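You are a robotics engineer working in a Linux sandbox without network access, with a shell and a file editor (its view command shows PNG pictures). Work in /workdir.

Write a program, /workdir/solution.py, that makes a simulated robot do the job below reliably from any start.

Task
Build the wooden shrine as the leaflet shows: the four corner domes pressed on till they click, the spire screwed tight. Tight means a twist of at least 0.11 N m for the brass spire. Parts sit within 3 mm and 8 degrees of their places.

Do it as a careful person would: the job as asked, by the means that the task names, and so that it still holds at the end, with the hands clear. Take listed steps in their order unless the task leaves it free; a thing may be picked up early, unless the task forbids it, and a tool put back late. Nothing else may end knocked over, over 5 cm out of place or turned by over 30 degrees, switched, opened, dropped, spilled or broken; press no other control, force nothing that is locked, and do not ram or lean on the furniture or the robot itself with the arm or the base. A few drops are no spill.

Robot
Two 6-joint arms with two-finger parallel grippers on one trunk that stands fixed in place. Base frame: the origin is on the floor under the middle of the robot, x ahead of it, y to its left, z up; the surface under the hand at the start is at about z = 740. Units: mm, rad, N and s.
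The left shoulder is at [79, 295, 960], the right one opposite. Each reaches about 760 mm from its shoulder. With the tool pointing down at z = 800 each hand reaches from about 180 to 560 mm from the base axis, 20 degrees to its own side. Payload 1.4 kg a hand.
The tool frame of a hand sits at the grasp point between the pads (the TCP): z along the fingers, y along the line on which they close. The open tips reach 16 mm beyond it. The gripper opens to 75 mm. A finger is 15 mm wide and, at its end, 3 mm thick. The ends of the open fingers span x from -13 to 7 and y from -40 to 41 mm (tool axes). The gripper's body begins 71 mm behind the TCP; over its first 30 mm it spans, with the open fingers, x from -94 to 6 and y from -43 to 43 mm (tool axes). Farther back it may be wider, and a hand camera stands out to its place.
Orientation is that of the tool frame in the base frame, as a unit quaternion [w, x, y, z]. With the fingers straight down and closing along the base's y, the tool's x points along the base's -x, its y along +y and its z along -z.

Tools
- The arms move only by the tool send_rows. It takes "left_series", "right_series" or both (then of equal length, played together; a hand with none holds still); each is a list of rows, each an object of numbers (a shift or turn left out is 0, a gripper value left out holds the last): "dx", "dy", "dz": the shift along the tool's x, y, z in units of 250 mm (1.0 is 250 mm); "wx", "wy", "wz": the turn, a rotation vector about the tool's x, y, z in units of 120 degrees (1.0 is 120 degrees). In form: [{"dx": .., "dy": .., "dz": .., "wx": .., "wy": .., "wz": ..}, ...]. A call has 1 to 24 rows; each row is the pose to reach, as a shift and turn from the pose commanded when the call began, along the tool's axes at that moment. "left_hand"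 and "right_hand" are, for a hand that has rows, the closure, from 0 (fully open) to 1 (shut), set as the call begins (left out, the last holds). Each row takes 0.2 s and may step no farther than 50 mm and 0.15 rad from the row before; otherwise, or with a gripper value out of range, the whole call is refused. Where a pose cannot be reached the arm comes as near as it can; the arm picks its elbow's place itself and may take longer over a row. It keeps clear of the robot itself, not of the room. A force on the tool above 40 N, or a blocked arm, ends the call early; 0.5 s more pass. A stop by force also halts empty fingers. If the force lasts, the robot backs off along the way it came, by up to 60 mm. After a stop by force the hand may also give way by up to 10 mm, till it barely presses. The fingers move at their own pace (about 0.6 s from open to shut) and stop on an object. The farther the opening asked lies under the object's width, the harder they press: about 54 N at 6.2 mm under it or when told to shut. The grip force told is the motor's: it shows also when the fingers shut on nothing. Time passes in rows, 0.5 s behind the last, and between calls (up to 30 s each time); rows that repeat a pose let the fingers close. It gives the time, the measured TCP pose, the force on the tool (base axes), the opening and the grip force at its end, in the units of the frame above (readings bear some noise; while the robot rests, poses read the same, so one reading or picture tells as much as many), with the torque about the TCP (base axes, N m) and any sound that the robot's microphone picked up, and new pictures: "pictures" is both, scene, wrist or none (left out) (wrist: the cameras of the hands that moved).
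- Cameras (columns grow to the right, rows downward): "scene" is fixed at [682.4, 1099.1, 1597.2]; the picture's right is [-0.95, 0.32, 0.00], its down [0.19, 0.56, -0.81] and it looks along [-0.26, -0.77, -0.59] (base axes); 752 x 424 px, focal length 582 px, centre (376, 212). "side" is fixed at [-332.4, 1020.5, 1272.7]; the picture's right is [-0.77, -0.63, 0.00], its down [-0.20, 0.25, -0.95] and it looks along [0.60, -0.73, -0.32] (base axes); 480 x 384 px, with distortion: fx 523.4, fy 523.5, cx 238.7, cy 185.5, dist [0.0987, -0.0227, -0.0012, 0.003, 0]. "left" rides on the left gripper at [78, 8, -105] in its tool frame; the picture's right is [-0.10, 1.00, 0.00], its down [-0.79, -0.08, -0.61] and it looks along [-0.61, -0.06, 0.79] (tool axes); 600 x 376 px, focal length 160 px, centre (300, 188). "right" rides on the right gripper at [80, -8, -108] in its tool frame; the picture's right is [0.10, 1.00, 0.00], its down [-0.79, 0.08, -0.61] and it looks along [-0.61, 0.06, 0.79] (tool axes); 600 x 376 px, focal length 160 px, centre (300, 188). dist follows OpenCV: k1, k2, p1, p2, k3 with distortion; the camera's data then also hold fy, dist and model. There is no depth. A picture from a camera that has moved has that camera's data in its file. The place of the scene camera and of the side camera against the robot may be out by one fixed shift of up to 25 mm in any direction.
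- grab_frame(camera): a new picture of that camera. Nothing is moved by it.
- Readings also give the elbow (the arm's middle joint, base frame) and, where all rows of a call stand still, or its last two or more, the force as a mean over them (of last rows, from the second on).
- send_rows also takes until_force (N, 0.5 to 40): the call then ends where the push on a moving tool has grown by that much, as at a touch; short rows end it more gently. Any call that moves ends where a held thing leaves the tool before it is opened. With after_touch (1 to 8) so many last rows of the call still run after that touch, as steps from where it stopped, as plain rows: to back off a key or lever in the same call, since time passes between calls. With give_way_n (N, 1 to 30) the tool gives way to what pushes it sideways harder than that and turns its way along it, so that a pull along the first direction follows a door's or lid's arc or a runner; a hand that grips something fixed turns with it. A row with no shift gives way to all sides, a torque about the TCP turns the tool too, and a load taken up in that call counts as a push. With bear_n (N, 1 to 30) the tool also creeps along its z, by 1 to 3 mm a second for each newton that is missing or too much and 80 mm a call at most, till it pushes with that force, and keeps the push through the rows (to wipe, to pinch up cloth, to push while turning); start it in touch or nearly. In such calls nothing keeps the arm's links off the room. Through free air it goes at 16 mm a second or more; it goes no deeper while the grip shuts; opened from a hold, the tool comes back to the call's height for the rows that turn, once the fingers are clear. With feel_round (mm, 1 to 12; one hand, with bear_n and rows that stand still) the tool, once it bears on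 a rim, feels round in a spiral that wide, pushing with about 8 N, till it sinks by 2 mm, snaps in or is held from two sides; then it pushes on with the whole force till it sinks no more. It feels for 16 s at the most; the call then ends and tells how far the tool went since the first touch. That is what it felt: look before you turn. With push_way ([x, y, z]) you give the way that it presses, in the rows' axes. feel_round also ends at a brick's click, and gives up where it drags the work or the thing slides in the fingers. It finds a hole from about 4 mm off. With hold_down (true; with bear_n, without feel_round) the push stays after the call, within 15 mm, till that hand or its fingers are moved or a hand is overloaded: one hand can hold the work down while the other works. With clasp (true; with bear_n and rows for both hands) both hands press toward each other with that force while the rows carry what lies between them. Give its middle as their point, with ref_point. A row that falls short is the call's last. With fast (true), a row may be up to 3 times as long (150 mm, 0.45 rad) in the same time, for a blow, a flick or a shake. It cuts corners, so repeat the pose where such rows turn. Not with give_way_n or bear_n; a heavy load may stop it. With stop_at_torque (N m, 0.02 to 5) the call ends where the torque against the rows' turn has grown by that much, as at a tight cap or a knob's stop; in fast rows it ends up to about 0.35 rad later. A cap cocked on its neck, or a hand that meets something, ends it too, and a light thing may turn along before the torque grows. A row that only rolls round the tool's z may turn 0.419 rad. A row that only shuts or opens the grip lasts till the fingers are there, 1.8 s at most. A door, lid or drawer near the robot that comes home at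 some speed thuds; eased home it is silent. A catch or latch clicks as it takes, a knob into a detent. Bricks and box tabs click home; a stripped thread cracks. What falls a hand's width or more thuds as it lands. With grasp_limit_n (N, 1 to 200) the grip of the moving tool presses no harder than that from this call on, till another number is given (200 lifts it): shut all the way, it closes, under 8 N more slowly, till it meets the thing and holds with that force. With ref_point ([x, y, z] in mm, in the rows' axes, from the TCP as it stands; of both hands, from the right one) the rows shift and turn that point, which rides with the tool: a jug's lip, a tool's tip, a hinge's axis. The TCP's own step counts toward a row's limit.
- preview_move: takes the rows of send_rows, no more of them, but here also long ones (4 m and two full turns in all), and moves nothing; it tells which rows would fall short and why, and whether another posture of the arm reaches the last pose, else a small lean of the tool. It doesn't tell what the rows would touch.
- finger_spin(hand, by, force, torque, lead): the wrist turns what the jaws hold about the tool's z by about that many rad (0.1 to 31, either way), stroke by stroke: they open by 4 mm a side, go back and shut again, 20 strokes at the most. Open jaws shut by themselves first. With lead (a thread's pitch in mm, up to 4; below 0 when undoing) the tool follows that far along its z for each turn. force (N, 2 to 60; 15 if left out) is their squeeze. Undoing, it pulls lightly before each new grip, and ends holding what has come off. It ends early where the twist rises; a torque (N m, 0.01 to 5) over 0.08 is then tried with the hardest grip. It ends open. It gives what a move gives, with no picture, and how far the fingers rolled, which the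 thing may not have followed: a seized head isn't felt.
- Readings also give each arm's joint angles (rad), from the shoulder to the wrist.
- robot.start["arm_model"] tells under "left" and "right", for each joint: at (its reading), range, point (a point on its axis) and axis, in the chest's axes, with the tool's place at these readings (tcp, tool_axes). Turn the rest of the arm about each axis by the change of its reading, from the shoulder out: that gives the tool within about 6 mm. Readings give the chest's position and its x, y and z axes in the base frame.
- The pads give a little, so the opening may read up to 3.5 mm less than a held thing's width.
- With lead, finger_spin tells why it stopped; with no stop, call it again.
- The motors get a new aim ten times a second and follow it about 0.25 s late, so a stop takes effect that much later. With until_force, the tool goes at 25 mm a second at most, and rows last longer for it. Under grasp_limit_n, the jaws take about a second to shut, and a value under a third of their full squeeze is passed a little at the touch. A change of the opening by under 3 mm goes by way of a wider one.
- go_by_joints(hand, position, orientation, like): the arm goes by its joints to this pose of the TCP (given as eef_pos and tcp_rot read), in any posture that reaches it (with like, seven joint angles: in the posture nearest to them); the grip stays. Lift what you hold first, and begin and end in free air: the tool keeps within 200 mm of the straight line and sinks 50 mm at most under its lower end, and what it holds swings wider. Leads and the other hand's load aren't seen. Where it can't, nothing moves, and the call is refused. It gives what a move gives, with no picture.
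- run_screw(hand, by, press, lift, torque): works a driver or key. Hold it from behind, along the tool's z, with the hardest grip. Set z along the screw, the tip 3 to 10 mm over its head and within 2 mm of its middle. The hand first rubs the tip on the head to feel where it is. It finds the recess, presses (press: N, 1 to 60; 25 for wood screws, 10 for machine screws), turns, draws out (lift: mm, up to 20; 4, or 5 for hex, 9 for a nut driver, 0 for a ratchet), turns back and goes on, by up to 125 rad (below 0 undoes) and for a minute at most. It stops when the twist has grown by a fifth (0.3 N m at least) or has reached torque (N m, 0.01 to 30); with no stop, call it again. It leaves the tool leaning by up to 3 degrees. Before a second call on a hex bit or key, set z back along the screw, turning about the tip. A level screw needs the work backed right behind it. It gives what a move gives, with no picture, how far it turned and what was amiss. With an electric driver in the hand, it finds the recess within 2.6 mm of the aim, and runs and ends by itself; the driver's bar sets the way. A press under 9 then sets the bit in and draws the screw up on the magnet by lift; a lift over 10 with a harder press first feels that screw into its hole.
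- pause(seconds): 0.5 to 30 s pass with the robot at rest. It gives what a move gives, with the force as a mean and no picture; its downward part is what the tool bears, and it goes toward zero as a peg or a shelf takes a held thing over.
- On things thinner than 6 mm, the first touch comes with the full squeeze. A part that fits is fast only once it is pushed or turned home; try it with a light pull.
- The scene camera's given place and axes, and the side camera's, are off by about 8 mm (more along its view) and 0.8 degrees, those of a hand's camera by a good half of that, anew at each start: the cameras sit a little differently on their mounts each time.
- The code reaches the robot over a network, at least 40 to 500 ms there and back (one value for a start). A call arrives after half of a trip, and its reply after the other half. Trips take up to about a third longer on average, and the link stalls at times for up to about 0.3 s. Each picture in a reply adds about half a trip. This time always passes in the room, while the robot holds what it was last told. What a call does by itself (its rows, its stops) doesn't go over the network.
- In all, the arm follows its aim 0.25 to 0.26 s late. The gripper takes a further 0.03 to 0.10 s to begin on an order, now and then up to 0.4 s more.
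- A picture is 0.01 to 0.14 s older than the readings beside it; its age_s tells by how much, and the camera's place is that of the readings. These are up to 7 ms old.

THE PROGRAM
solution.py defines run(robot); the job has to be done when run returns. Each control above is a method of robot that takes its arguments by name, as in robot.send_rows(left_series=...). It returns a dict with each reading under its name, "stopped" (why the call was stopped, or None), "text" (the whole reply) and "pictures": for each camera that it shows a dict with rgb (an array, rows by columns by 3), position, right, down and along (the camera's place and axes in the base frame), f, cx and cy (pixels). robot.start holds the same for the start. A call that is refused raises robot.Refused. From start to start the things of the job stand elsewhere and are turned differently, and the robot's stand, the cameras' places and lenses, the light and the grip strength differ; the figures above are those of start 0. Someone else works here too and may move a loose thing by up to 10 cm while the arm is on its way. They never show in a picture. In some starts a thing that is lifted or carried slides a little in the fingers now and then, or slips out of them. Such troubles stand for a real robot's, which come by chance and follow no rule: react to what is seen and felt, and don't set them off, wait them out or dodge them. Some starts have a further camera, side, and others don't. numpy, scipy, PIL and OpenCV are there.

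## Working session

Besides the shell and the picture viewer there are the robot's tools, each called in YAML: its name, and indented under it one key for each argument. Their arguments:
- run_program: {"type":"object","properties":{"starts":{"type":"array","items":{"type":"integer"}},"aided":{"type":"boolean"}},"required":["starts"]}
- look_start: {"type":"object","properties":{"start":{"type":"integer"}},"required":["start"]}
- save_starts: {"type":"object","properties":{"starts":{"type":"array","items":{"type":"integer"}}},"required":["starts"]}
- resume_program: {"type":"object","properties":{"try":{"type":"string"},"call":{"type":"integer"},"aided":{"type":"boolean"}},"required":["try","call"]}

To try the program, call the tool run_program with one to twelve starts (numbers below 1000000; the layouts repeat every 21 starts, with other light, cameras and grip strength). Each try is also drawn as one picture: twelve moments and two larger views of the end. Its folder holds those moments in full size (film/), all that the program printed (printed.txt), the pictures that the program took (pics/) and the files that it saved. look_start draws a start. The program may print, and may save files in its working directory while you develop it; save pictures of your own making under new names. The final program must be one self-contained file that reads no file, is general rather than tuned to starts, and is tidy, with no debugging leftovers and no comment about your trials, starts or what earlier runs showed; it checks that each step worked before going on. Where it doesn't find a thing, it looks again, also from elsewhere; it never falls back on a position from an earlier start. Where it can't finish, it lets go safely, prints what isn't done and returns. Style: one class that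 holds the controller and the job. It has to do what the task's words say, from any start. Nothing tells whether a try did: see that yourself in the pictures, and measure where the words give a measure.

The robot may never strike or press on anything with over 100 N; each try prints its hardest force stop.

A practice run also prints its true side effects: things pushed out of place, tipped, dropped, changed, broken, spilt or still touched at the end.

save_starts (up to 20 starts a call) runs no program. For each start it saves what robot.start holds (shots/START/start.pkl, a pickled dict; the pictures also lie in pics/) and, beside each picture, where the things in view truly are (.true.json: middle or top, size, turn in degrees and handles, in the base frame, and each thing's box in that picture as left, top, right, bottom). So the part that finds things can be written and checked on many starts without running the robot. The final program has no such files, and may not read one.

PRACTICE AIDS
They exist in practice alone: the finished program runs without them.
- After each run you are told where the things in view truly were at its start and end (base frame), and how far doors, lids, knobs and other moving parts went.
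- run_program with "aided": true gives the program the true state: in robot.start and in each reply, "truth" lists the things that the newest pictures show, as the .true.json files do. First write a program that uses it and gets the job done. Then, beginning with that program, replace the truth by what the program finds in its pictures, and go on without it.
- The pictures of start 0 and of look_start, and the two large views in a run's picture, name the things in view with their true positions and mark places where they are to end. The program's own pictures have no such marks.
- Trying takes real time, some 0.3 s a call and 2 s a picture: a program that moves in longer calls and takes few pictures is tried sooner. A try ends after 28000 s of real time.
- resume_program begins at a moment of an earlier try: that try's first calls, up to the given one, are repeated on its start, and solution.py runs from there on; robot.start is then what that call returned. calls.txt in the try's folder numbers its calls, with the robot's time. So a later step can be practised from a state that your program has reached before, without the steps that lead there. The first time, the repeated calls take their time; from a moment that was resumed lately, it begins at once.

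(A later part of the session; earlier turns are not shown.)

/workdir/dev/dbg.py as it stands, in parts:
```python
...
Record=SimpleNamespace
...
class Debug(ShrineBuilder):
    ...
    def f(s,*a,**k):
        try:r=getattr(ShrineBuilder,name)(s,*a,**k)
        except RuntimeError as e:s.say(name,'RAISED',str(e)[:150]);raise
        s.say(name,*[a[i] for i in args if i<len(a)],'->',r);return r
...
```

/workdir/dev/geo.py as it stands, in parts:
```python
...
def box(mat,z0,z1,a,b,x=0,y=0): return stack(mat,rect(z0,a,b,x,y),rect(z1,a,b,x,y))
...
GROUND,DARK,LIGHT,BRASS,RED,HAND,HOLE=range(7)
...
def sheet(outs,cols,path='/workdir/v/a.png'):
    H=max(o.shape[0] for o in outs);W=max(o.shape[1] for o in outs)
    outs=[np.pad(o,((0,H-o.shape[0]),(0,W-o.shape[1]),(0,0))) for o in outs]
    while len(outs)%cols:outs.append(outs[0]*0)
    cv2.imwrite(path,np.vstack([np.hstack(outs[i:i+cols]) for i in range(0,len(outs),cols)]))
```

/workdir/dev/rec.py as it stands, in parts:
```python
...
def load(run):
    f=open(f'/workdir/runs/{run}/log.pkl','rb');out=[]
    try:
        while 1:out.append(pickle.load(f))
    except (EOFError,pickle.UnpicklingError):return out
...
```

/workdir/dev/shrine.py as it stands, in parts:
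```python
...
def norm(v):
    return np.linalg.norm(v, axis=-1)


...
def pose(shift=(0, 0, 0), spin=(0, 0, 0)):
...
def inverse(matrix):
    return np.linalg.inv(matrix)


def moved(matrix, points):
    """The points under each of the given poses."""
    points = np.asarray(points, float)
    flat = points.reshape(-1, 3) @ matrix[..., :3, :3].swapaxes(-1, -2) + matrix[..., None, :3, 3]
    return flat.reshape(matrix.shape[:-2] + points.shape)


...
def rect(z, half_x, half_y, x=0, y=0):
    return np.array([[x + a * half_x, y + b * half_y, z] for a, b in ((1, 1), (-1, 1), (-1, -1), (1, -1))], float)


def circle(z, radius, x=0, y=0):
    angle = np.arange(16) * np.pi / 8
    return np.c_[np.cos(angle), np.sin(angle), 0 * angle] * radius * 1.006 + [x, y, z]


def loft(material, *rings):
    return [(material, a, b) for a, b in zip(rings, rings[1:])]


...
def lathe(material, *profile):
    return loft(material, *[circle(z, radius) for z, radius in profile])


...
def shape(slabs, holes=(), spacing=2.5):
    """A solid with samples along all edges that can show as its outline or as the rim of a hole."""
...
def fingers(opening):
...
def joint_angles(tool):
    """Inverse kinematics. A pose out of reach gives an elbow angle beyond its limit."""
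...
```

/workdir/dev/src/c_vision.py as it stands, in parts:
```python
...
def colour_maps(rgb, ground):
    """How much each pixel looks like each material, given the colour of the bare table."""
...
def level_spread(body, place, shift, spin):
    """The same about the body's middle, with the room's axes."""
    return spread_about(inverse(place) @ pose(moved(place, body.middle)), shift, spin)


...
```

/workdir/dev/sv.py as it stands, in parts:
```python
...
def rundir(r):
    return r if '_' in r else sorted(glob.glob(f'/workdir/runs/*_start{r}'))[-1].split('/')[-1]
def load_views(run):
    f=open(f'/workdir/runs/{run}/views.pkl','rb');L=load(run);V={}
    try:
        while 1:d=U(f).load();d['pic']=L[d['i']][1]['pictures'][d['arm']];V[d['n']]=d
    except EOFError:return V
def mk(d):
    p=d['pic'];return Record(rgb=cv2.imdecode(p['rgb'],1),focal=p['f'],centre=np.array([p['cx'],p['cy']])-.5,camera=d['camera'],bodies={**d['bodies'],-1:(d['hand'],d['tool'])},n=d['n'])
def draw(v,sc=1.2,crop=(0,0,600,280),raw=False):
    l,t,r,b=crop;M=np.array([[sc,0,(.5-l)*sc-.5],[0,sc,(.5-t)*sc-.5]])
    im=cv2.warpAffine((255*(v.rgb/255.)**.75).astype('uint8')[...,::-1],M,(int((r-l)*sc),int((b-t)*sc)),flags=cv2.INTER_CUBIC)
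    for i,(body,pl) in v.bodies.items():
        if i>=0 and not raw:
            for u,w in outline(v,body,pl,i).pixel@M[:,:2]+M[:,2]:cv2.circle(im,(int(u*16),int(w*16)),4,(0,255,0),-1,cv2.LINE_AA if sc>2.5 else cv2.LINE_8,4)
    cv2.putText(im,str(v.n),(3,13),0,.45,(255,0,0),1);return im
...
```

run_program:
  starts: [0,8]
  aided: true

```text
start 0: the program ran to its end; ended at 1694 s after 1247 calls; force stops 0; side effects: shrine screen is still touched; picture: runs/020_start0/film.png
truly, at the start (base frame, mm): shrine plinth middle [479.0, 40.0, 766.0], turned -90.0 degrees; red shrine seat middle [318.0, 36.0, 762.0], turned -103.0 degrees; fretted back screen middle [495.0, -260.0, 808.0], turned -90.0 degrees; side railing middle [420.0, -151.0, 776.0], turned -90.0 degrees; small shrine lamp middle [597.0, -429.0, 758.0], turned -32.0 degrees; side railing middle [420.0, -259.0, 776.0], turned -90.0 degrees; small shrine lamp middle [326.0, -333.0, 767.0], turned 8.0 degrees; shrine pillar middle [575.0, -177.0, 827.0], turned -90.0 degrees; shrine pillar middle [575.0, -229.0, 827.0], turned -90.0 degrees; shrine pillar middle [575.0, -281.0, 827.0], turned -90.0 degrees; shrine pillar middle [575.0, -333.0, 827.0], turned -90.0 degrees; shrine roof middle [520.0, 245.0, 791.0], turned -90.0 degrees; large tower tier middle [374.0, 415.0, 759.0], turned -98.0 degrees; middle tower tier middle [533.0, 448.0, 757.0], turned 25.0 degrees; small tower tier middle [443.0, 432.0, 759.0], turned 99.0 degrees; brass arch crest middle [495.0, -135.0, 772.0], turned -90.0 degrees
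truly, at the end (base frame, mm): shrine plinth middle [462.0, 4.0, 766.0], turned -98.0 degrees; red shrine seat middle [480.0, 2.0, 790.0], turned -98.0 degrees; fretted back screen middle [523.0, -10.0, 839.0], turned -98.0 degrees; side railing middle [422.0, -150.0, 776.0], turned -90.0 degrees; small shrine lamp middle [597.0, -429.0, 758.0], turned -32.0 degrees; side railing middle [422.0, -258.0, 776.0], turned -90.0 degrees; small shrine lamp middle [328.0, -332.0, 767.0], turned 8.0 degrees; shrine pillar middle [577.0, -176.0, 827.0], turned -90.0 degrees; shrine pillar middle [577.0, -228.0, 827.0], turned -90.0 degrees; shrine pillar middle [577.0, -280.0, 827.0], turned -90.0 degrees; shrine pillar middle [577.0, -332.0, 827.0], turned -90.0 degrees; shrine roof middle [521.0, 246.0, 791.0], turned -90.0 degrees; large tower tier middle [375.0, 416.0, 759.0], turned -98.0 degrees; middle tower tier middle [533.0, 453.0, 757.0], turned 22.0 degrees; small tower tier middle [444.0, 433.0, 759.0], turned 99.0 degrees; brass arch crest middle [495.0, -134.0, 772.0], turned -90.0 degrees
Setback: stopped in row 1 (right hand): the arm was blocked; the commanded pose is now the measured one.
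Setback: the back screen does not go in.
Setback: the back screen does not go in.
Setback: the back screen does not go in.
Setback: the back screen does not go in.
Setback: the back screen does not go in.
Setback: the back screen does not go in.
Setback: the back screen does not go in.
the back screen could not be fitted
1 118

start 8: the program ran to its end; ended at 1661 s after 700 calls; force stops 0; side effects: none; picture: runs/020_start8/film.png
truly, at the start (base frame, mm): shrine plinth middle [479.0, -160.0, 766.0], turned -90.0 degrees; red shrine seat middle [279.0, -449.0, 760.0], turned -47.0 degrees; fretted back screen middle [495.0, -460.0, 808.0], turned -90.0 degrees; side railing middle [420.0, -351.0, 776.0], turned -90.0 degrees; small shrine lamp middle [373.0, -340.0, 767.0], turned 35.0 degrees; side railing middle [420.0, -459.0, 776.0], turned -90.0 degrees; small shrine lamp middle [529.0, -513.0, 767.0], turned 170.0 degrees; shrine pillar middle [575.0, -377.0, 827.0], turned -90.0 degrees; shrine pillar middle [575.0, -429.0, 827.0], turned -90.0 degrees; shrine pillar middle [575.0, -481.0, 827.0], turned -90.0 degrees; shrine pillar middle [575.0, -533.0, 827.0], turned -90.0 degrees; shrine roof middle [520.0, 45.0, 791.0], turned -90.0 degrees; large tower tier middle [567.0, 221.0, 759.0], turned 23.0 degrees; middle tower tier middle [442.0, 176.0, 759.0], turned 178.0 degrees; small tower tier middle [326.0, 209.0, 759.0], turned 175.0 degrees; brass arch crest middle [495.0, -335.0, 772.0], turned -90.0 degrees
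truly, at the end (base frame, mm): shrine plinth middle [479.0, -160.0, 766.0], turned -90.0 degrees; red shrine seat middle [497.0, -160.0, 790.0], turned 91.0 degrees; fretted back screen middle [540.0, -160.0, 829.0], turned 90.0 degrees; side railing middle [495.0, -102.0, 797.0], turned -1.0 degrees; small shrine lamp middle [373.0, -340.0, 767.0], turned 35.0 degrees; side railing middle [420.0, -459.0, 776.0], turned -90.0 degrees; small shrine lamp middle [529.0, -513.0, 767.0], turned 170.0 degrees; shrine pillar middle [575.0, -377.0, 827.0], turned -90.0 degrees; shrine pillar middle [575.0, -429.0, 827.0], turned -90.0 degrees; shrine pillar middle [575.0, -481.0, 827.0], turned -90.0 degrees; shrine pillar middle [575.0, -533.0, 827.0], turned -90.0 degrees; shrine roof middle [520.0, 45.0, 791.0], turned -90.0 degrees; large tower tier middle [567.0, 221.0, 759.0], turned 22.0 degrees; middle tower tier middle [442.0, 176.0, 759.0], turned 178.0 degrees; small tower tier middle [326.0, 209.0, 759.0], turned 174.0 degrees; brass arch crest middle [495.0, -335.0, 772.0], turned -90.0 degrees
Setback: the railing is not where it was.
Setback: the railing is not where it was.
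Setback: the railing is nowhere to be seen.
Setback: the railing is nowhere to be seen.
Setback: the railing is nowhere to be seen.
Setback: the railing is nowhere to be seen.
Setback: the railing is nowhere to be seen.
Setback: the railing is nowhere to be seen.
the railing could not be fitted
3 141
```

```bash
cd /workdir/dev; sed -n '/step 1/,$p' ../runs/020_start0/out.txt | head -32;  sed -n '/step 2/,$p' ../runs/020_start8/out.txt | grep -v track| head -40 | cut -c1-150
```

```text
131 == step 1 back screen cpu 79 clock 349.30
131 plan back screen1 -> <right w6 c7.8 last=True [536.6  43.4 772.6] y0 t0.0 lean50>
135 look r plin:0.58/2.4/0.2 boar:0.52/0.6/0.2 back:0.70/7.0/5.7
138 look r plin:0.67/1.1/0.1 boar:0.49/0.4/0.1 back:0.76/9.0/7.2
141 look r plin:0.62/0.2/0.0 boar:0.54/0.6/0.1 back:0.60/0.0/0.0
148 look r plin:0.61/0.3/0.0 boar:0.47/0.5/0.1 back:0.28/0.0/0.0
148 take back screen1 -> None
150 follow roof10 -> None
150 look r plin:0.70/0.5/0.3 boar:0.00/0.0/0.0 roof:0.44/0.3/0.1 back:0.68/10.6/9.9
156 look r plin:0.69/5.6/0.4 boar:0.00/0.0/0.0 roof:0.57/5.4/0.4 back:0.72/0.1/0.2
162 look r plin:0.76/0.4/0.1 boar:0.00/0.0/0.0 roof:0.58/0.6/0.2 back:0.75/0.0/0.1
167 press -> 28.39
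168 press -> 17.13
169 press -> 20.44
170 press -> 31.98
171 press -> 31.17
172 press -> 21.48
173 press -> 20.04
174 press -> 18.95
175 press -> 18.26
176 press -> 26.99
177 look r plin:0.65/4.2/0.7 boar:0.00/0.0/0.0 roof:0.55/1.8/0.1 back:0.73/1.0/0.4
177 aside 26.2 above 25.0 angle 10.4
180 follow plinth-3 -> None
180 follow roof10 -> None
180 look r plin:0.04/0.0/0.0 boar:0.00/0.0/0.0 roof:0.43/2.6/0.2 back:0.52/0.1/0.1
186 look r plin:0.72/4.2/0.6 boar:0.00/0.0/0.0 roof:0.58/1.0/0.1 back:0.71/0.0/0.1
192 look r plin:0.73/0.7/0.0 boar:0.00/0.0/0.0 roof:0.64/0.3/0.0 back:0.73/0.1/0.1
197 press -> 16.44
198 press -> 16.88
199 press -> 16.09
200 press -> 15.69
189 == step 2 railing cpu 84 clock 454.50
189 plan railing2 -> <right w6 c6.4 last=True [ 489.5 -101.9  772.3] y90 t0.0 lean40>
192 look r plin:0.71/1.2/0.2 boar:0.74/0.8/0.1 roof:0.00/0.0/0.0 rail:0.81/0.4/0.8
195 look r plin:0.56/0.0/0.0 boar:0.75/1.5/0.2 roof:0.00/0.0/0.0 rail:0.54/0.1/0.3
201 look r plin:0.00/0.0/0.0 boar:0.73/0.6/0.1 roof:0.00/0.0/0.0 rail:0.90/0.6/0.8
201 take railing2 -> None
203 look r plin:0.88/0.7/0.1 boar:0.68/0.4/0.1 roof:0.84/0.4/0.0 rail:0.80/0.3/0.3
209 look r plin:0.92/0.2/0.1 boar:0.70/0.1/0.0 roof:0.83/0.4/0.1 rail:0.78/0.1/0.1
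214 look r plin:0.90/0.2/0.0 boar:0.67/0.2/0.0 roof:0.82/0.1/0.0 rail:0.82/0.2/0.2
221 press -> 10.12
222 press -> 10.81
223 press -> 10.43
224 press -> 10.32
225 press -> 10.38
226 press -> 11.08
227 press -> 9.57
228 press -> 10.88
229 press -> 10.34
230 press -> 10.21
231 look r plin:0.91/0.4/0.1 boar:0.73/0.1/0.0 roof:0.82/0.2/0.0 rail:0.79/0.1/0.3
231 aside 8.7 above 10.7 angle 1.9
233 look r plin:0.92/0.7/0.1 boar:0.71/0.1/0.0 roof:0.81/0.1/0.0 rail:0.74/0.1/0.1
239 look r plin:0.89/0.4/0.1 boar:0.66/0.1/0.0 roof:0.83/0.2/0.0 rail:0.80/0.4/0.2
243 look r plin:0.91/0.2/0.0 boar:0.68/0.1/0.0 roof:0.82/0.1/0.0 rail:0.77/0.1/0.0
247 press -> 8.77
248 press -> 8.44
250 press -> 0.07
251 look r plin:0.90/1.3/0.2 boar:0.68/0.1/0.0 roof:0.79/0.1/0.0 rail:0.80/0.2/0.1
251 aside 0.8 above 0.5 angle 1.2
254 aside 0.5 above 1.1 angle 1.1
255 look r plin:0.89/0.5/0.1 boar:0.76/0.1/0.0 roof:0.86/0.2/0.0 rail:0.83/0.2/0.6
255 aside 0.1 above 0.1 angle 0.6
255 do_step -> None
255 == step 3 railing cpu 86 clock 537.20
255 plan railing3 -> <right w6 c6.1 last=True [ 489.3 -218.4  772.4] y90 t0.1 lean40>
257 look r plin:0.00/0.0/0.0 boar:0.77/0.9/0.1 roof:0.00/0.0/0.0 rail:0.51/0.5/0.7
260 look r plin:0.00/0.0/0.0 boar:0.72/1.0/0.1 roof:0.00/0.0/0.0 rail:0.38/0.0/0.0
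260 take RAISED the railing is not where it was
260 do_step RAISED the railing is not where it was
264 look r plin:0.87/0.8/0.1 boar:0.76/0.2/0.0 roof:0.00/0.0/0.0
```

```bash
cd /workdir/dev; cat > tm.py <<'E'
from sv import *
for run in sys.argv[1:]:
    run=rundir(run);L=load(run)
    cps=sorted((int(f.split('cp')[-1][:-4]),os.path.getmtime(f)) for f in glob.glob(f'/workdir/runs/{run}/cp*.pkl'))
    for n,t in cps:print(run,n,L[min(n,len(L)-1)][1]['clock'],sum(bool(r['pictures']) for a,r in L[:n]),time.strftime('%H:%M:%S',time.gmtime(t)))
E
python3 tm.py 019_start0 020_start0 020_start8; ls -la --time-style=full-iso ../runs/020_start8/pics | awk 'NR%60==5{print $7,$9}'; ls -la --time-style=full-iso ../runs/020_start0/pics | awk 'NR%40==5{print $7,$9}'; ls -la --time-style=full-iso ../runs/020_start8/ | awk '{print $5,$7,$9}'; df -h /workdir | tail -1; nproc; uptime
```

```text
019_start0 103 308.9 46 03:33:25
019_start0 130 347.7 53 03:34:15
020_start0 100 308.2 44 03:42:21
020_start0 131 349.3 52 03:43:22
020_start0 1247 1694.3 207 04:34:27
020_start8 122 361.6 53 03:42:59
020_start8 153 404.1 61 03:44:02
020_start8 189 454.5 69 03:45:12
020_start8 255 537.2 81 03:47:25
020_start8 700 1660.5 270 04:03:17
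00:00:00.000000000 000_left.png
00:00:00.000000000 077_left.png
00:00:00.000000000 167_right.png
00:00:00.000000000 313_right.png
00:00:00.000000000 388_left.png
00:00:00.000000000 461_left.png
00:00:00.000000000 535_right.png
00:00:00.000000000 609_left.png
00:00:00.000000000 684_right.png
00:00:00.000000000 754_left.png
00:00:00.000000000 000_left.png
00:00:00.000000000 047_right.png
00:00:00.000000000 1008_right.png
00:00:00.000000000 113_right.png
00:00:00.000000000 1253_right.png
00:00:00.000000000 178_right.png
00:00:00.000000000 332_right.png
00:00:00.000000000 480_right.png
00:00:00.000000000 643_right.png
00:00:00.000000000 783_right.png
00:00:00.000000000 932_right.png
  
4096 04:04:10.872081972 .
4096 03:36:59.940155215 ..
15503 00:00:00.000000000 calls.txt
545559 03:42:59.608948911 cp122.pkl
546202 03:44:02.940962623 cp153.pkl
546793 03:45:12.201073233 cp189.pkl
547383 03:47:25.134108078 cp255.pkl
547758 04:03:17.960082091 cp700.pkl
4096 04:04:10.612081984 film
1399202 00:00:00.000000000 film.png
88926441 04:03:17.116084386 log.pkl
25531 04:03:17.956084348 out.txt
20480 04:03:17.084496023 pics
386 04:03:17.960082091 printed.txt
90 03:36:59.946753553 solution.py
3696688 04:03:17.952084348 views.pkl
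/dev/vda        252G  2.9G   79G   4% /
2
 04:36:22 up  2:50,  0 users,  load average: 0.00, 0.01, 0.02
```

```bash
cd /workdir/dev; python3 sv.py 0 135-162 s=1.6 c=150,0,450,240
```

```text
(no output)
```

View /workdir/v/a.png

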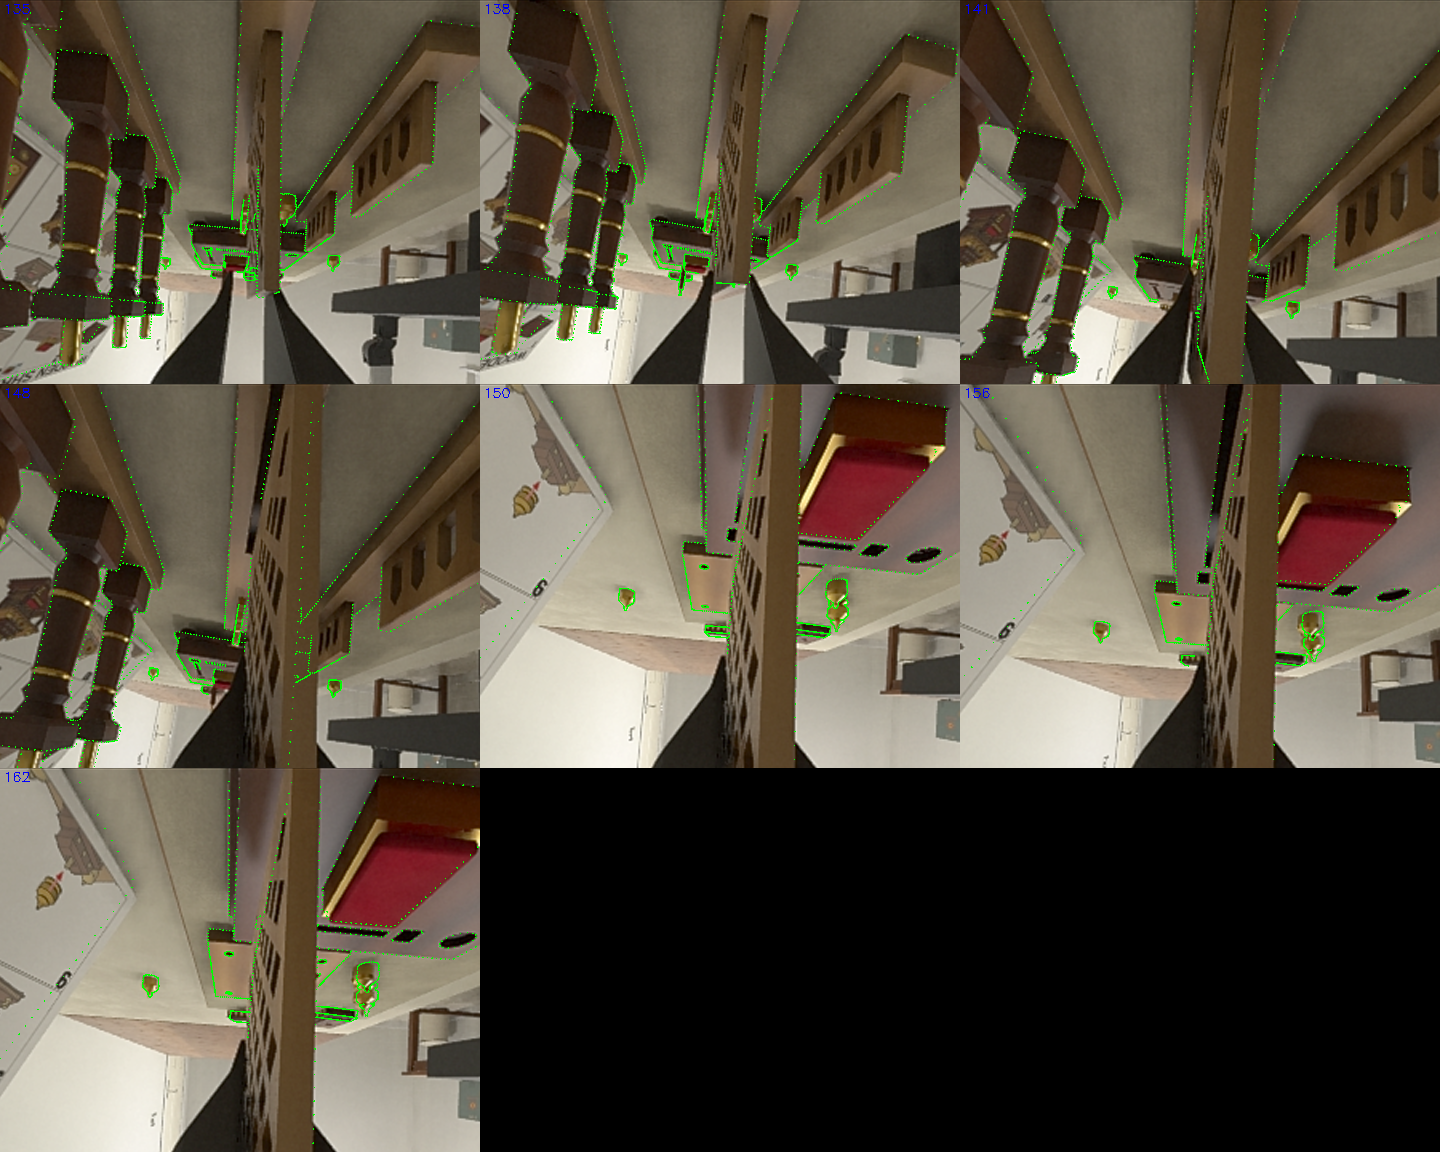

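```bash
cd /workdir/dev; cat > db.py <<'E'
from sv import *
def trace(run):
    L=load(run);rd=lambda r,h:pose(r[h+'_eef_pos'],Rotation.from_quat(np.roll(r[h+'_tcp_rot'],-1)).as_rotvec())
    aim={h:rd(L[0][1],h) for h in('left','right')};out=[]
    for n in range(1,len(L)):
        a,r=L[n];h='left' if 'left_series' in a else 'right';S=inverse(pose((60,300 if h=='left' else -300,960)))
        w=np.array([a[h+'_series'][-1][k] for k in ROW_KEYS])*ROW_UNITS;A=aim[h]@pose(w[:3],w[3:])
        out.append(Record(n=n,h=h,a0=joint_angles(S@aim[h]),a1=joint_angles(S@A),q0=joint_angles(S@rd(L[n-1][1],h)),q1=joint_angles(S@rd(r,h)),rows=len(a[h+'_series']),w=w,A=A,R=rd(r,h),r=r,dt=r['clock']-L[n-1][1]['clock']))
        aim[h]=rd(r,h) if r['stopped'] else A
    return out
if __name__=='__main__':
  np.set_printoptions(precision=2)
  for run,hi in(('018_start1',999),('018_start10',999),('018_start15',999),('020_start8',999),('020_start0',130)):
    T=[t for t in trace(run) if t.n<hi and t.rows>3 and t.rows<24]
    for h in('left','right'):
        D=np.array([t.a1-t.a0 for t in T if t.h==h])/DEG;E=np.array([t.a1-t.q1 for t in T if t.h==h])/DEG
        p=np.array([np.median(E[D[:,j]>2,j]) for j in range(6)]);m=np.array([np.median(E[D[:,j]<-2,j]) for j in range(6)])
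        s=np.array([1.48*np.median(np.abs(np.r_[E[D[:,j]>2,j]-p[j],E[D[:,j]<-2,j]-m[j]])) for j in range(6)])
        print(run,h[0],'band',(p-m)/2,'mid',(p+m)/2,'sd',s)
  for t in trace('020_start8')[202:221]:print(t.n,t.rows,f'{t.dt:.1f}','dA',(t.a1-t.a0)/DEG,'dQ',(t.q1-t.q0)/DEG,'lag',(t.a1-t.q1)/DEG)
E
python3 db.py
```

```text
018_start1 l band [0.17 0.29 0.08 0.21 0.19 0.22] mid [ 0.04 -0.03  0.06 -0.03 -0.03 -0.02] sd [0.11 0.31 0.5  0.27 0.14 0.13]
018_start1 r band [0.12 0.3  0.16 0.19 0.26 0.2 ] mid [ 0.07 -0.08  0.13 -0.16 -0.08  0.  ] sd [0.12 0.24 0.3  0.28 0.11 0.22]
018_start10 l band [0.13 0.26 0.35 0.16 0.29 0.24] mid [-0.07  0.09 -0.4   0.09  0.02  0.1 ] sd [0.06 0.26 0.29 0.19 0.13 0.12]
018_start10 r band [0.12 0.28 0.29 0.15 0.16 0.12] mid [-0.01 -0.02 -0.22 -0.03 -0.04 -0.02] sd [0.09 0.23 0.27 0.27 0.17 0.22]
018_start15 l band [0.17 0.33 0.28 0.24 0.3  0.19] mid [ 0.07 -0.05 -0.04  0.03 -0.03 -0.03] sd [0.07 0.23 0.54 0.25 0.17 0.19]
018_start15 r band [0.11 0.28 0.24 0.08 0.23 0.27] mid [ 0.01  0.09 -0.16  0.18 -0.04 -0.01] sd [0.07 0.21 0.32 0.26 0.13 0.15]
020_start8 l band [0.11 0.38 0.3  0.21 0.24 0.18] mid [ 0.01  0.15 -0.08 -0.   -0.12 -0.02] sd [0.12 0.29 0.4  0.3  0.17 0.14]
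020_start8 r band [0.19 0.32 0.18 0.19 0.27 0.26] mid [ 0.08 -0.11  0.03 -0.   -0.01 -0.02] sd [0.13 0.25 0.39 0.3  0.18 0.17]
020_start0 l band [ 0.19  0.29  0.11 -0.01  0.28  0.27] mid [ 0.02 -0.08  0.01 -0.05 -0.   -0.07] sd [0.09 0.24 0.27 0.24 0.15 0.15]
020_start0 r band [0.11 0.25 0.18 0.1  0.22 0.16] mid [ 0.04  0.04 -0.1   0.06 -0.03  0.01] sd [0.09 0.24 0.3  0.25 0.13 0.17]
203 1 0.8 dA [0. 0. 0. 0. 0. 0.] dQ [-0.05 -0.06  0.08 -0.08  0.13  0.02] lag [ 0.16 -0.2   0.11  0.03 -0.31  0.33]
204 2 1.2 dA [ 0.08  1.45  1.59 -3.35  0.17 -0.02] dQ [-0.12  1.05  1.87 -3.62 -0.03  0.39] lag [ 0.36  0.2  -0.17  0.29 -0.1  -0.09]
205 1 0.8 dA [ 0.31  0.15 -0.09  0.19 -0.1  -0.11] dQ [ 0.47  0.04  0.1   0.09 -0.12 -0.1 ] lag [ 0.2   0.31 -0.36  0.39 -0.09 -0.1 ]
206 1 0.8 dA [-0.09  0.12 -0.2   0.14  0.02  0.03] dQ [-0.02  0.15 -0.07  0.06 -0.05  0.  ] lag [ 0.12  0.28 -0.49  0.47 -0.02 -0.07]
207 1 0.8 dA [-0.08  0.01 -0.17  0.13  0.05  0.02] dQ [-0.09 -0.07  0.05 -0.05  0.16  0.05] lag [ 0.14  0.35 -0.71  0.65 -0.12 -0.11]
208 1 0.8 dA [-0.01  0.06 -0.2   0.16 -0.06 -0.02] dQ [ 0.05  0.1  -0.32  0.13 -0.07 -0.  ] lag [ 0.09  0.32 -0.59  0.67 -0.11 -0.12]
209 1 0.8 dA [0. 0. 0. 0. 0. 0.] dQ [-0.01  0.02 -0.02  0.01  0.    0.01] lag [ 0.09  0.3  -0.57  0.67 -0.11 -0.13]
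210 1 1.0 dA [-0.07  0.1   0.22 -0.27 -0.04 -0.  ] dQ [ 0.04  0.14 -0.15  0.32 -0.14 -0.06] lag [-0.02  0.26 -0.2   0.07 -0.01 -0.08]
211 1 0.8 dA [-0.1   0.01  0.27 -0.46  0.06  0.04] dQ [-0.21  0.16 -0.02 -0.14 -0.01  0.09] lag [ 0.08  0.11  0.09 -0.25  0.05 -0.13]
212 1 0.9 dA [ 0.08 -0.12  0.27 -0.32  0.04 -0.06] dQ [-0.12 -0.06  0.07 -0.37  0.25 -0.02] lag [ 0.29  0.06  0.3  -0.2  -0.15 -0.17]
213 1 0.8 dA [ 0.17 -0.1   0.3  -0.11 -0.13 -0.05] dQ [ 0.33  0.08  0.52 -0.3  -0.11  0.01] lag [ 0.12 -0.12  0.08 -0.01 -0.18 -0.23]
214 1 0.8 dA [ 0. -0.  0.  0. -0. -0.] dQ [-0.03  0.01 -0.04  0.04 -0.02 -0.08] lag [ 0.16 -0.13  0.12 -0.05 -0.16 -0.15]
215 1 0.9 dA [-0.11 -0.01 -0.2   0.16  0.05  0.04] dQ [-0.1  -0.03 -0.04  0.05  0.02 -0.03] lag [ 0.15 -0.12 -0.05  0.06 -0.14 -0.08]
216 1 0.8 dA [-0.02  0.01 -0.17  0.12  0.02  0.05] dQ [ 0.07  0.02 -0.13  0.3  -0.04  0.03] lag [ 0.05 -0.13 -0.09 -0.12 -0.07 -0.07]
217 1 0.8 dA [-0.08  0.01 -0.1  -0.08  0.06  0.03] dQ [-0.07 -0.02 -0.08 -0.05 -0.06 -0.01] lag [ 0.04 -0.1  -0.11 -0.15  0.04 -0.03]
218 2 1.0 dA [ 0.    0.51  0.27 -0.82  0.05  0.  ] dQ [-0.04  0.27  0.03 -0.36  0.12  0.01] lag [ 0.08  0.13  0.13 -0.61 -0.04 -0.04]
219 2 1.0 dA [ 0.02  0.46  0.35 -0.83 -0.01  0.  ] dQ [-0.09  0.35  0.11 -0.93  0.11  0.14] lag [ 0.18  0.25  0.37 -0.51 -0.15 -0.18]
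220 2 1.0 dA [ 0.07  0.3   0.53 -0.64 -0.06 -0.08] dQ [ 0.18 -0.11  0.54 -0.89 -0.2  -0.02] lag [ 0.08  0.66  0.35 -0.27 -0.01 -0.24]
221 1 1.0 dA [ 0.    0.36  0.18 -0.54 -0.   -0.  ] dQ [-0.02  0.02  0.03 -0.1   0.11 -0.01] lag [ 0.11  0.99  0.5  -0.7  -0.13 -0.23]
```

```bash
cd /workdir/dev; cat > t5.py <<'E'
from sv import *
o=[]
for run,ns in(('020_start8',(3,16,156,192)),('018_start1',(3,16,75,110)),('018_start15',(3,16,76,94))):
    V=load_views(run);L=load(run)
    for n in ns:
        n=min(V,key=lambda k:abs(k-n));d=V[n];v=mk(d);w=L[n][1][d['arm']+'_opening']
        v.bodies={0:(shape(fingers(w),spacing=1.5),d['tool'])};o.append(draw(v,1.5,(180,100,420,270)))
geo.sheet(o,4)
E
python3 t5.py; cat hand.py | head -40
```

```text
import sys,pickle;sys.path.insert(0,'src')
from a_geometry import *
import cal6,geo,exp
pics=cal6.calibrated('010_start0')
pickle.dump(pics,open('pics2.pkl','wb'))
outs=[]
for i in (11,31,33,58,83,85):
    r=pics[i];o='left' if r['h']=='right' else 'right';rp=r['reply']
    Tt=exp.true(o,geo.pose(rp[o+'_eef_pos'],geo.q2R(rp[o+'_tcp_rot'])));B=pose([60,300*geo.SIDE[o],960]);F=link_frames(joint_angles(inverse(B)@Tt))
    own=exp.true(r['h'],r['Tt'])
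    bl=np.r_[moved(Tt,corners(PALM+fingers(rp[o+'_opening']))),moved(B@F[2],FOREARM),moved(B@F[3],WRIST),moved(own,corners(fingers(r['opening'])+PALM[:2]))]
    sc=1.25;im=cv2.resize((255*(r['rgb']/255.)**.6).astype('uint8')[...,::-1],None,fx=sc,fy=sc)
    for b in bl:
        Q=moved(inverse(r['C']),b)
        if Q[:,2].min()<5:continue
        uv=((geo.project(Q,r['K'])+.5)*sc).astype('i')
        cv2.polylines(im,[cv2.convexHull(uv)],True,(0,255,0),1)
    outs.append(im[::-1,::-1])
geo.sheet(outs,2)
```

View /workdir/v/a.png

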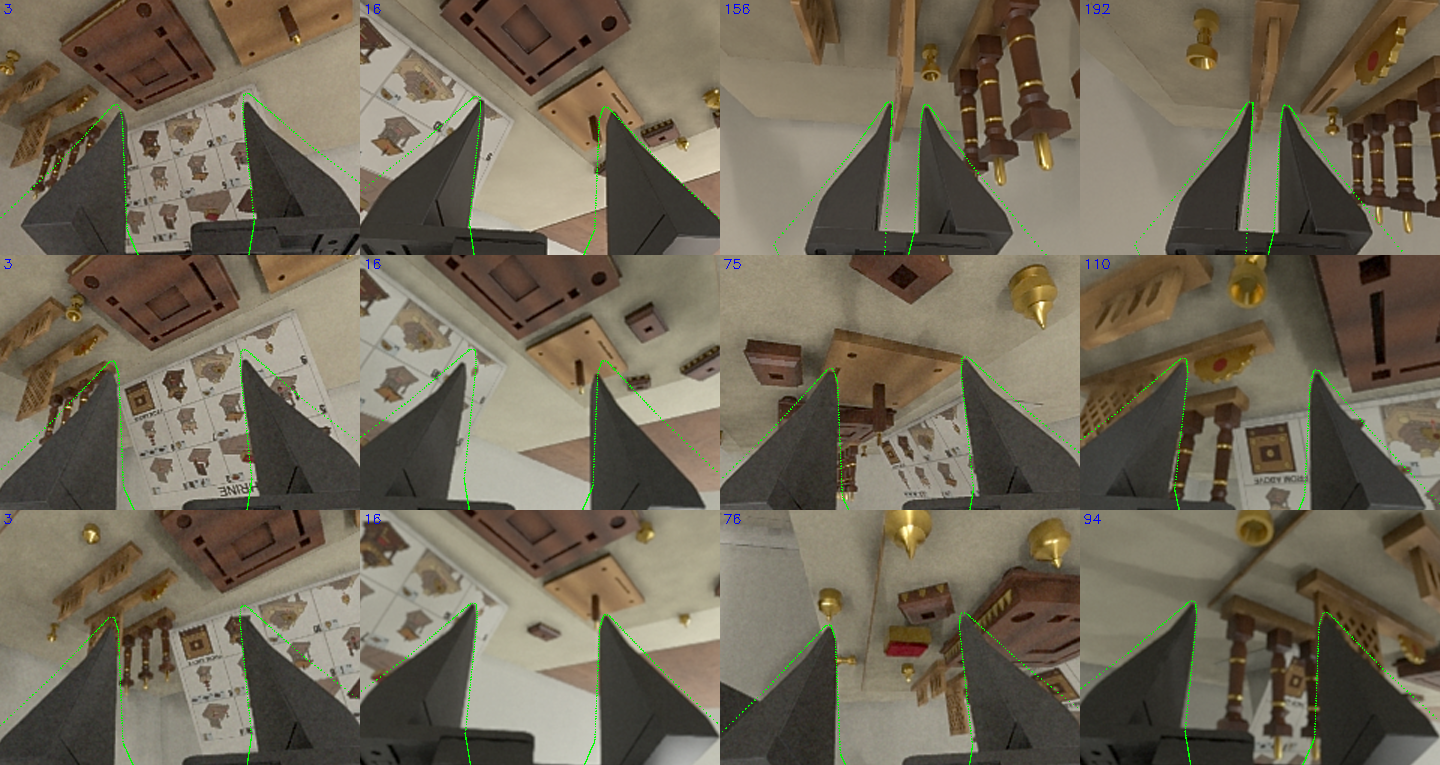

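```bash
cd /workdir/dev; cat > dims.py <<'E'
from sv import *
def collect(runs,idx,maxd,count=24,lo=33):
    out=[]
    for run,hi in runs:
        V=load_views(run)
        for n,d in V.items():
            for i in idx:
                k=120+6*(3+i)
                if lo<n<hi:
                    src=d['bodies'] if k in d['bodies'] else next((e['bodies'] for m,e in V.items() if m>n and k in e['bodies']),None)
                    if src:
                        sp=moved(inverse(d['camera'])@src[k][1],src[k][0].middle)
                        if norm(sp)<maxd and sp[2]>.55*norm(sp) and -1.0<sp[1]/sp[2]<.1:out.append(({**d,'bodies':{**src,**d['bodies']}},k))
    rng=np.random.default_rng(0);res=[]
    for j in rng.permutation(len(out)):
        d,k=out[j];v=mk(d)
        px=np.mgrid[4:600:12,4:200:12].reshape(2,-1).T;c=v.rgb[px[:,1],px[:,0]]+1.;c=c/c[:,1:2];c=c[(c[:,0]<1.2)&(c[:,2]>.7)]
        v.maps=colour_maps(v.rgb,d.get('ground',np.median(c,0)));body,pl=v.bodies[k]
        f=fit([v],body,pl,level_spread(body,pl,1.5,.7),k)
        if f.score>.45 and f.size>50:res.append((v,k,f.place))
        if len(res)==count:break
    return res
def tune(data,make,p,rounds=1,step=.5):
    p=np.array(p,float)
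    def val(p):
        b=make(*p);F=[fit([v],b,pl,level_spread(b,pl,.6,.3),k) for v,k,pl in data];return np.mean([f.score-.002*getattr(f,'surprise',0) for f in F])
    first=cur=val(p);p0=p.copy()
    for _ in range(rounds):
        for j in range(len(p)):
            for it in range(4):
                e=np.eye(len(p))[j]*step;a,c=val(p-e),val(p+e)
                s=np.clip((c-a)/2/max(2*cur-a-c,1e-3),-1.5,1.5);p=p+s*e;cur=val(p)
                if abs(s)<1:break
    print(len(data),f'{first:.2f}->{cur:.2f}',p0,'->',p,flush=True)
RUNS=[('018_start0',999),('018_start1',56),('018_start10',999),('018_start15',999),('020_start8',330),('020_start0',142)]
if __name__=='__main__':
  if sys.argv[1]=='a':
    tune(collect(RUNS,[-2],230),lambda a,b,c,d,e,f,g,h,i,j,k,l:shape(box(LIGHT,l,a,b,c,d,-245.5)+box(LIGHT,l,a,e,f,45,-245.5)+box(LIGHT,l,g,h,i,j,k),spacing=4),[22,13,100,-30,13,112,25,16,96,125,-295.5,9])
    tune(collect(RUNS,[0],220),lambda a,b,c,d,e,f,g:shape(box(BRASS,0,a,20,25)+loft(RED,rect(a,b,c),rect(d,b,c),rect(g,e,f))),[18.2,18,23,22.7,15.6,20,26])
    tune(collect(RUNS,[10],260),lambda a,b,c,d,e,f,g,h:shape(box(LIGHT,0,c,a,b)+box(DARK,c,70,6,6)+lathe(BRASS,(70,d),(e,d)),[circle(c,f,x-16,y) for x,y in POSTS]+[rect(c,g,h,-54)],3),[67,78,12,2.5,84,4.5,2.75,29.4])
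    tune(collect(RUNS,[2,3],200),lambda a,b,c:shape(box(LIGHT,0,a,b,c)),[48,3,33])
  else:
    tune(collect(RUNS,[-3],220),lambda a,b,c,d,e,f,g,h,i,j,k:shape(box(DARK,e,34,a,b)+box(DARK,f,e,c,d),[rect(34,g,g,*p) for p in POSTS]+[rect(34,h,45.4,63),rect(34,i,i+5,18)]+[r for y in(58,-58) for r in(rect(34,33.4,h,16,y),circle(34,j,k,y))],3.5),[84,82,89,87,13,9,6.7,3.3,20.5,9.5,-66])
    for idx,pr in(([4,5],[(0, 9), (8.2, 9), (11, 3.9), (17.2, 5.3), (23.6, 3.9), (28.2, 10.4), (36.5, 10.5)]),([11,12,13,14],[(0, 10.8), (6, 10.8), (10.8, 11.7), (16.5, 10.4), (23, 2.5), (26, 2.9), (30.7, 0.8)]),([18],[(0, 12), (2, 12), (5, 8), (9.8, 12.8), (19, 13), (26, 6.8), (27, 8.5), (31.5, 3.7),(42, 0.8)])):
        tune(collect(RUNS,idx,200),lambda *p:shape(lathe(BRASS,*np.r_[0,p].reshape(-1,2)),spacing=2),np.ravel(pr)[1:],step=.4)
E
(python3 dims.py a > /tmp/o1 2>&1 & python3 dims.py b >/tmp/o2 2>&1; wait); cat /tmp/o1 /tmp/o2
```

```text
15 0.70->0.71 [  22.    13.   100.   -30.    13.   112.    25.    16.    96.   125.  -295.5    9. ] -> [  21.2   12.9  100.1  -30.2   12.9  112.    25.3   16.    96.3  124.8 -295.6    8.8]
24 0.68->0.71 [18.2 18.  23.  22.7 15.6 20.  26. ] -> [18.8 18.  22.9 23.1 13.8 19.  25.6]
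23 0.77->0.78 [67.  78.  12.   2.5 84.   4.5  2.8 29.4] -> [67.  78.  12.   2.5 83.5  4.6  2.8 29.3]
24 0.76->0.76 [48.  3. 33.] -> [47.9  2.9 32.9]
24 0.87->0.89 [ 84.   82.   89.   87.   13.    9.    6.7   3.3  20.5   9.5 -66. ] -> [ 83.7  81.8  88.5  86.4  13.1   9.2   6.8   3.3  20.4   9.6 -66. ]
20 0.72->0.72 [ 9.   8.2  9.  11.   3.9 17.2  5.3 23.6  3.9 28.2 10.4 36.5 10.5] -> [ 9.   8.5  9.  11.1  3.9 17.3  5.3 23.7  3.9 28.2 10.3 36.5 10.6]
24 0.68->0.69 [10.8  6.  10.8 10.8 11.7 16.5 10.4 23.   2.5 26.   2.9 30.7  0.8] -> [10.8  6.1 10.8 10.9 11.7 16.7 10.7 23.2  2.7 25.9  2.8 29.8  0.9]
14 0.67->0.69 [12.   2.  12.   5.   8.   9.8 12.8 19.  13.  26.   6.8 27.   8.5 31.5  3.7 42.   0.8] -> [11.9  1.4 12.   5.1  8.   9.8 12.7 19.2 13.  26.   6.8 27.2  8.4 31.4  3.7 41.   0.9]
```

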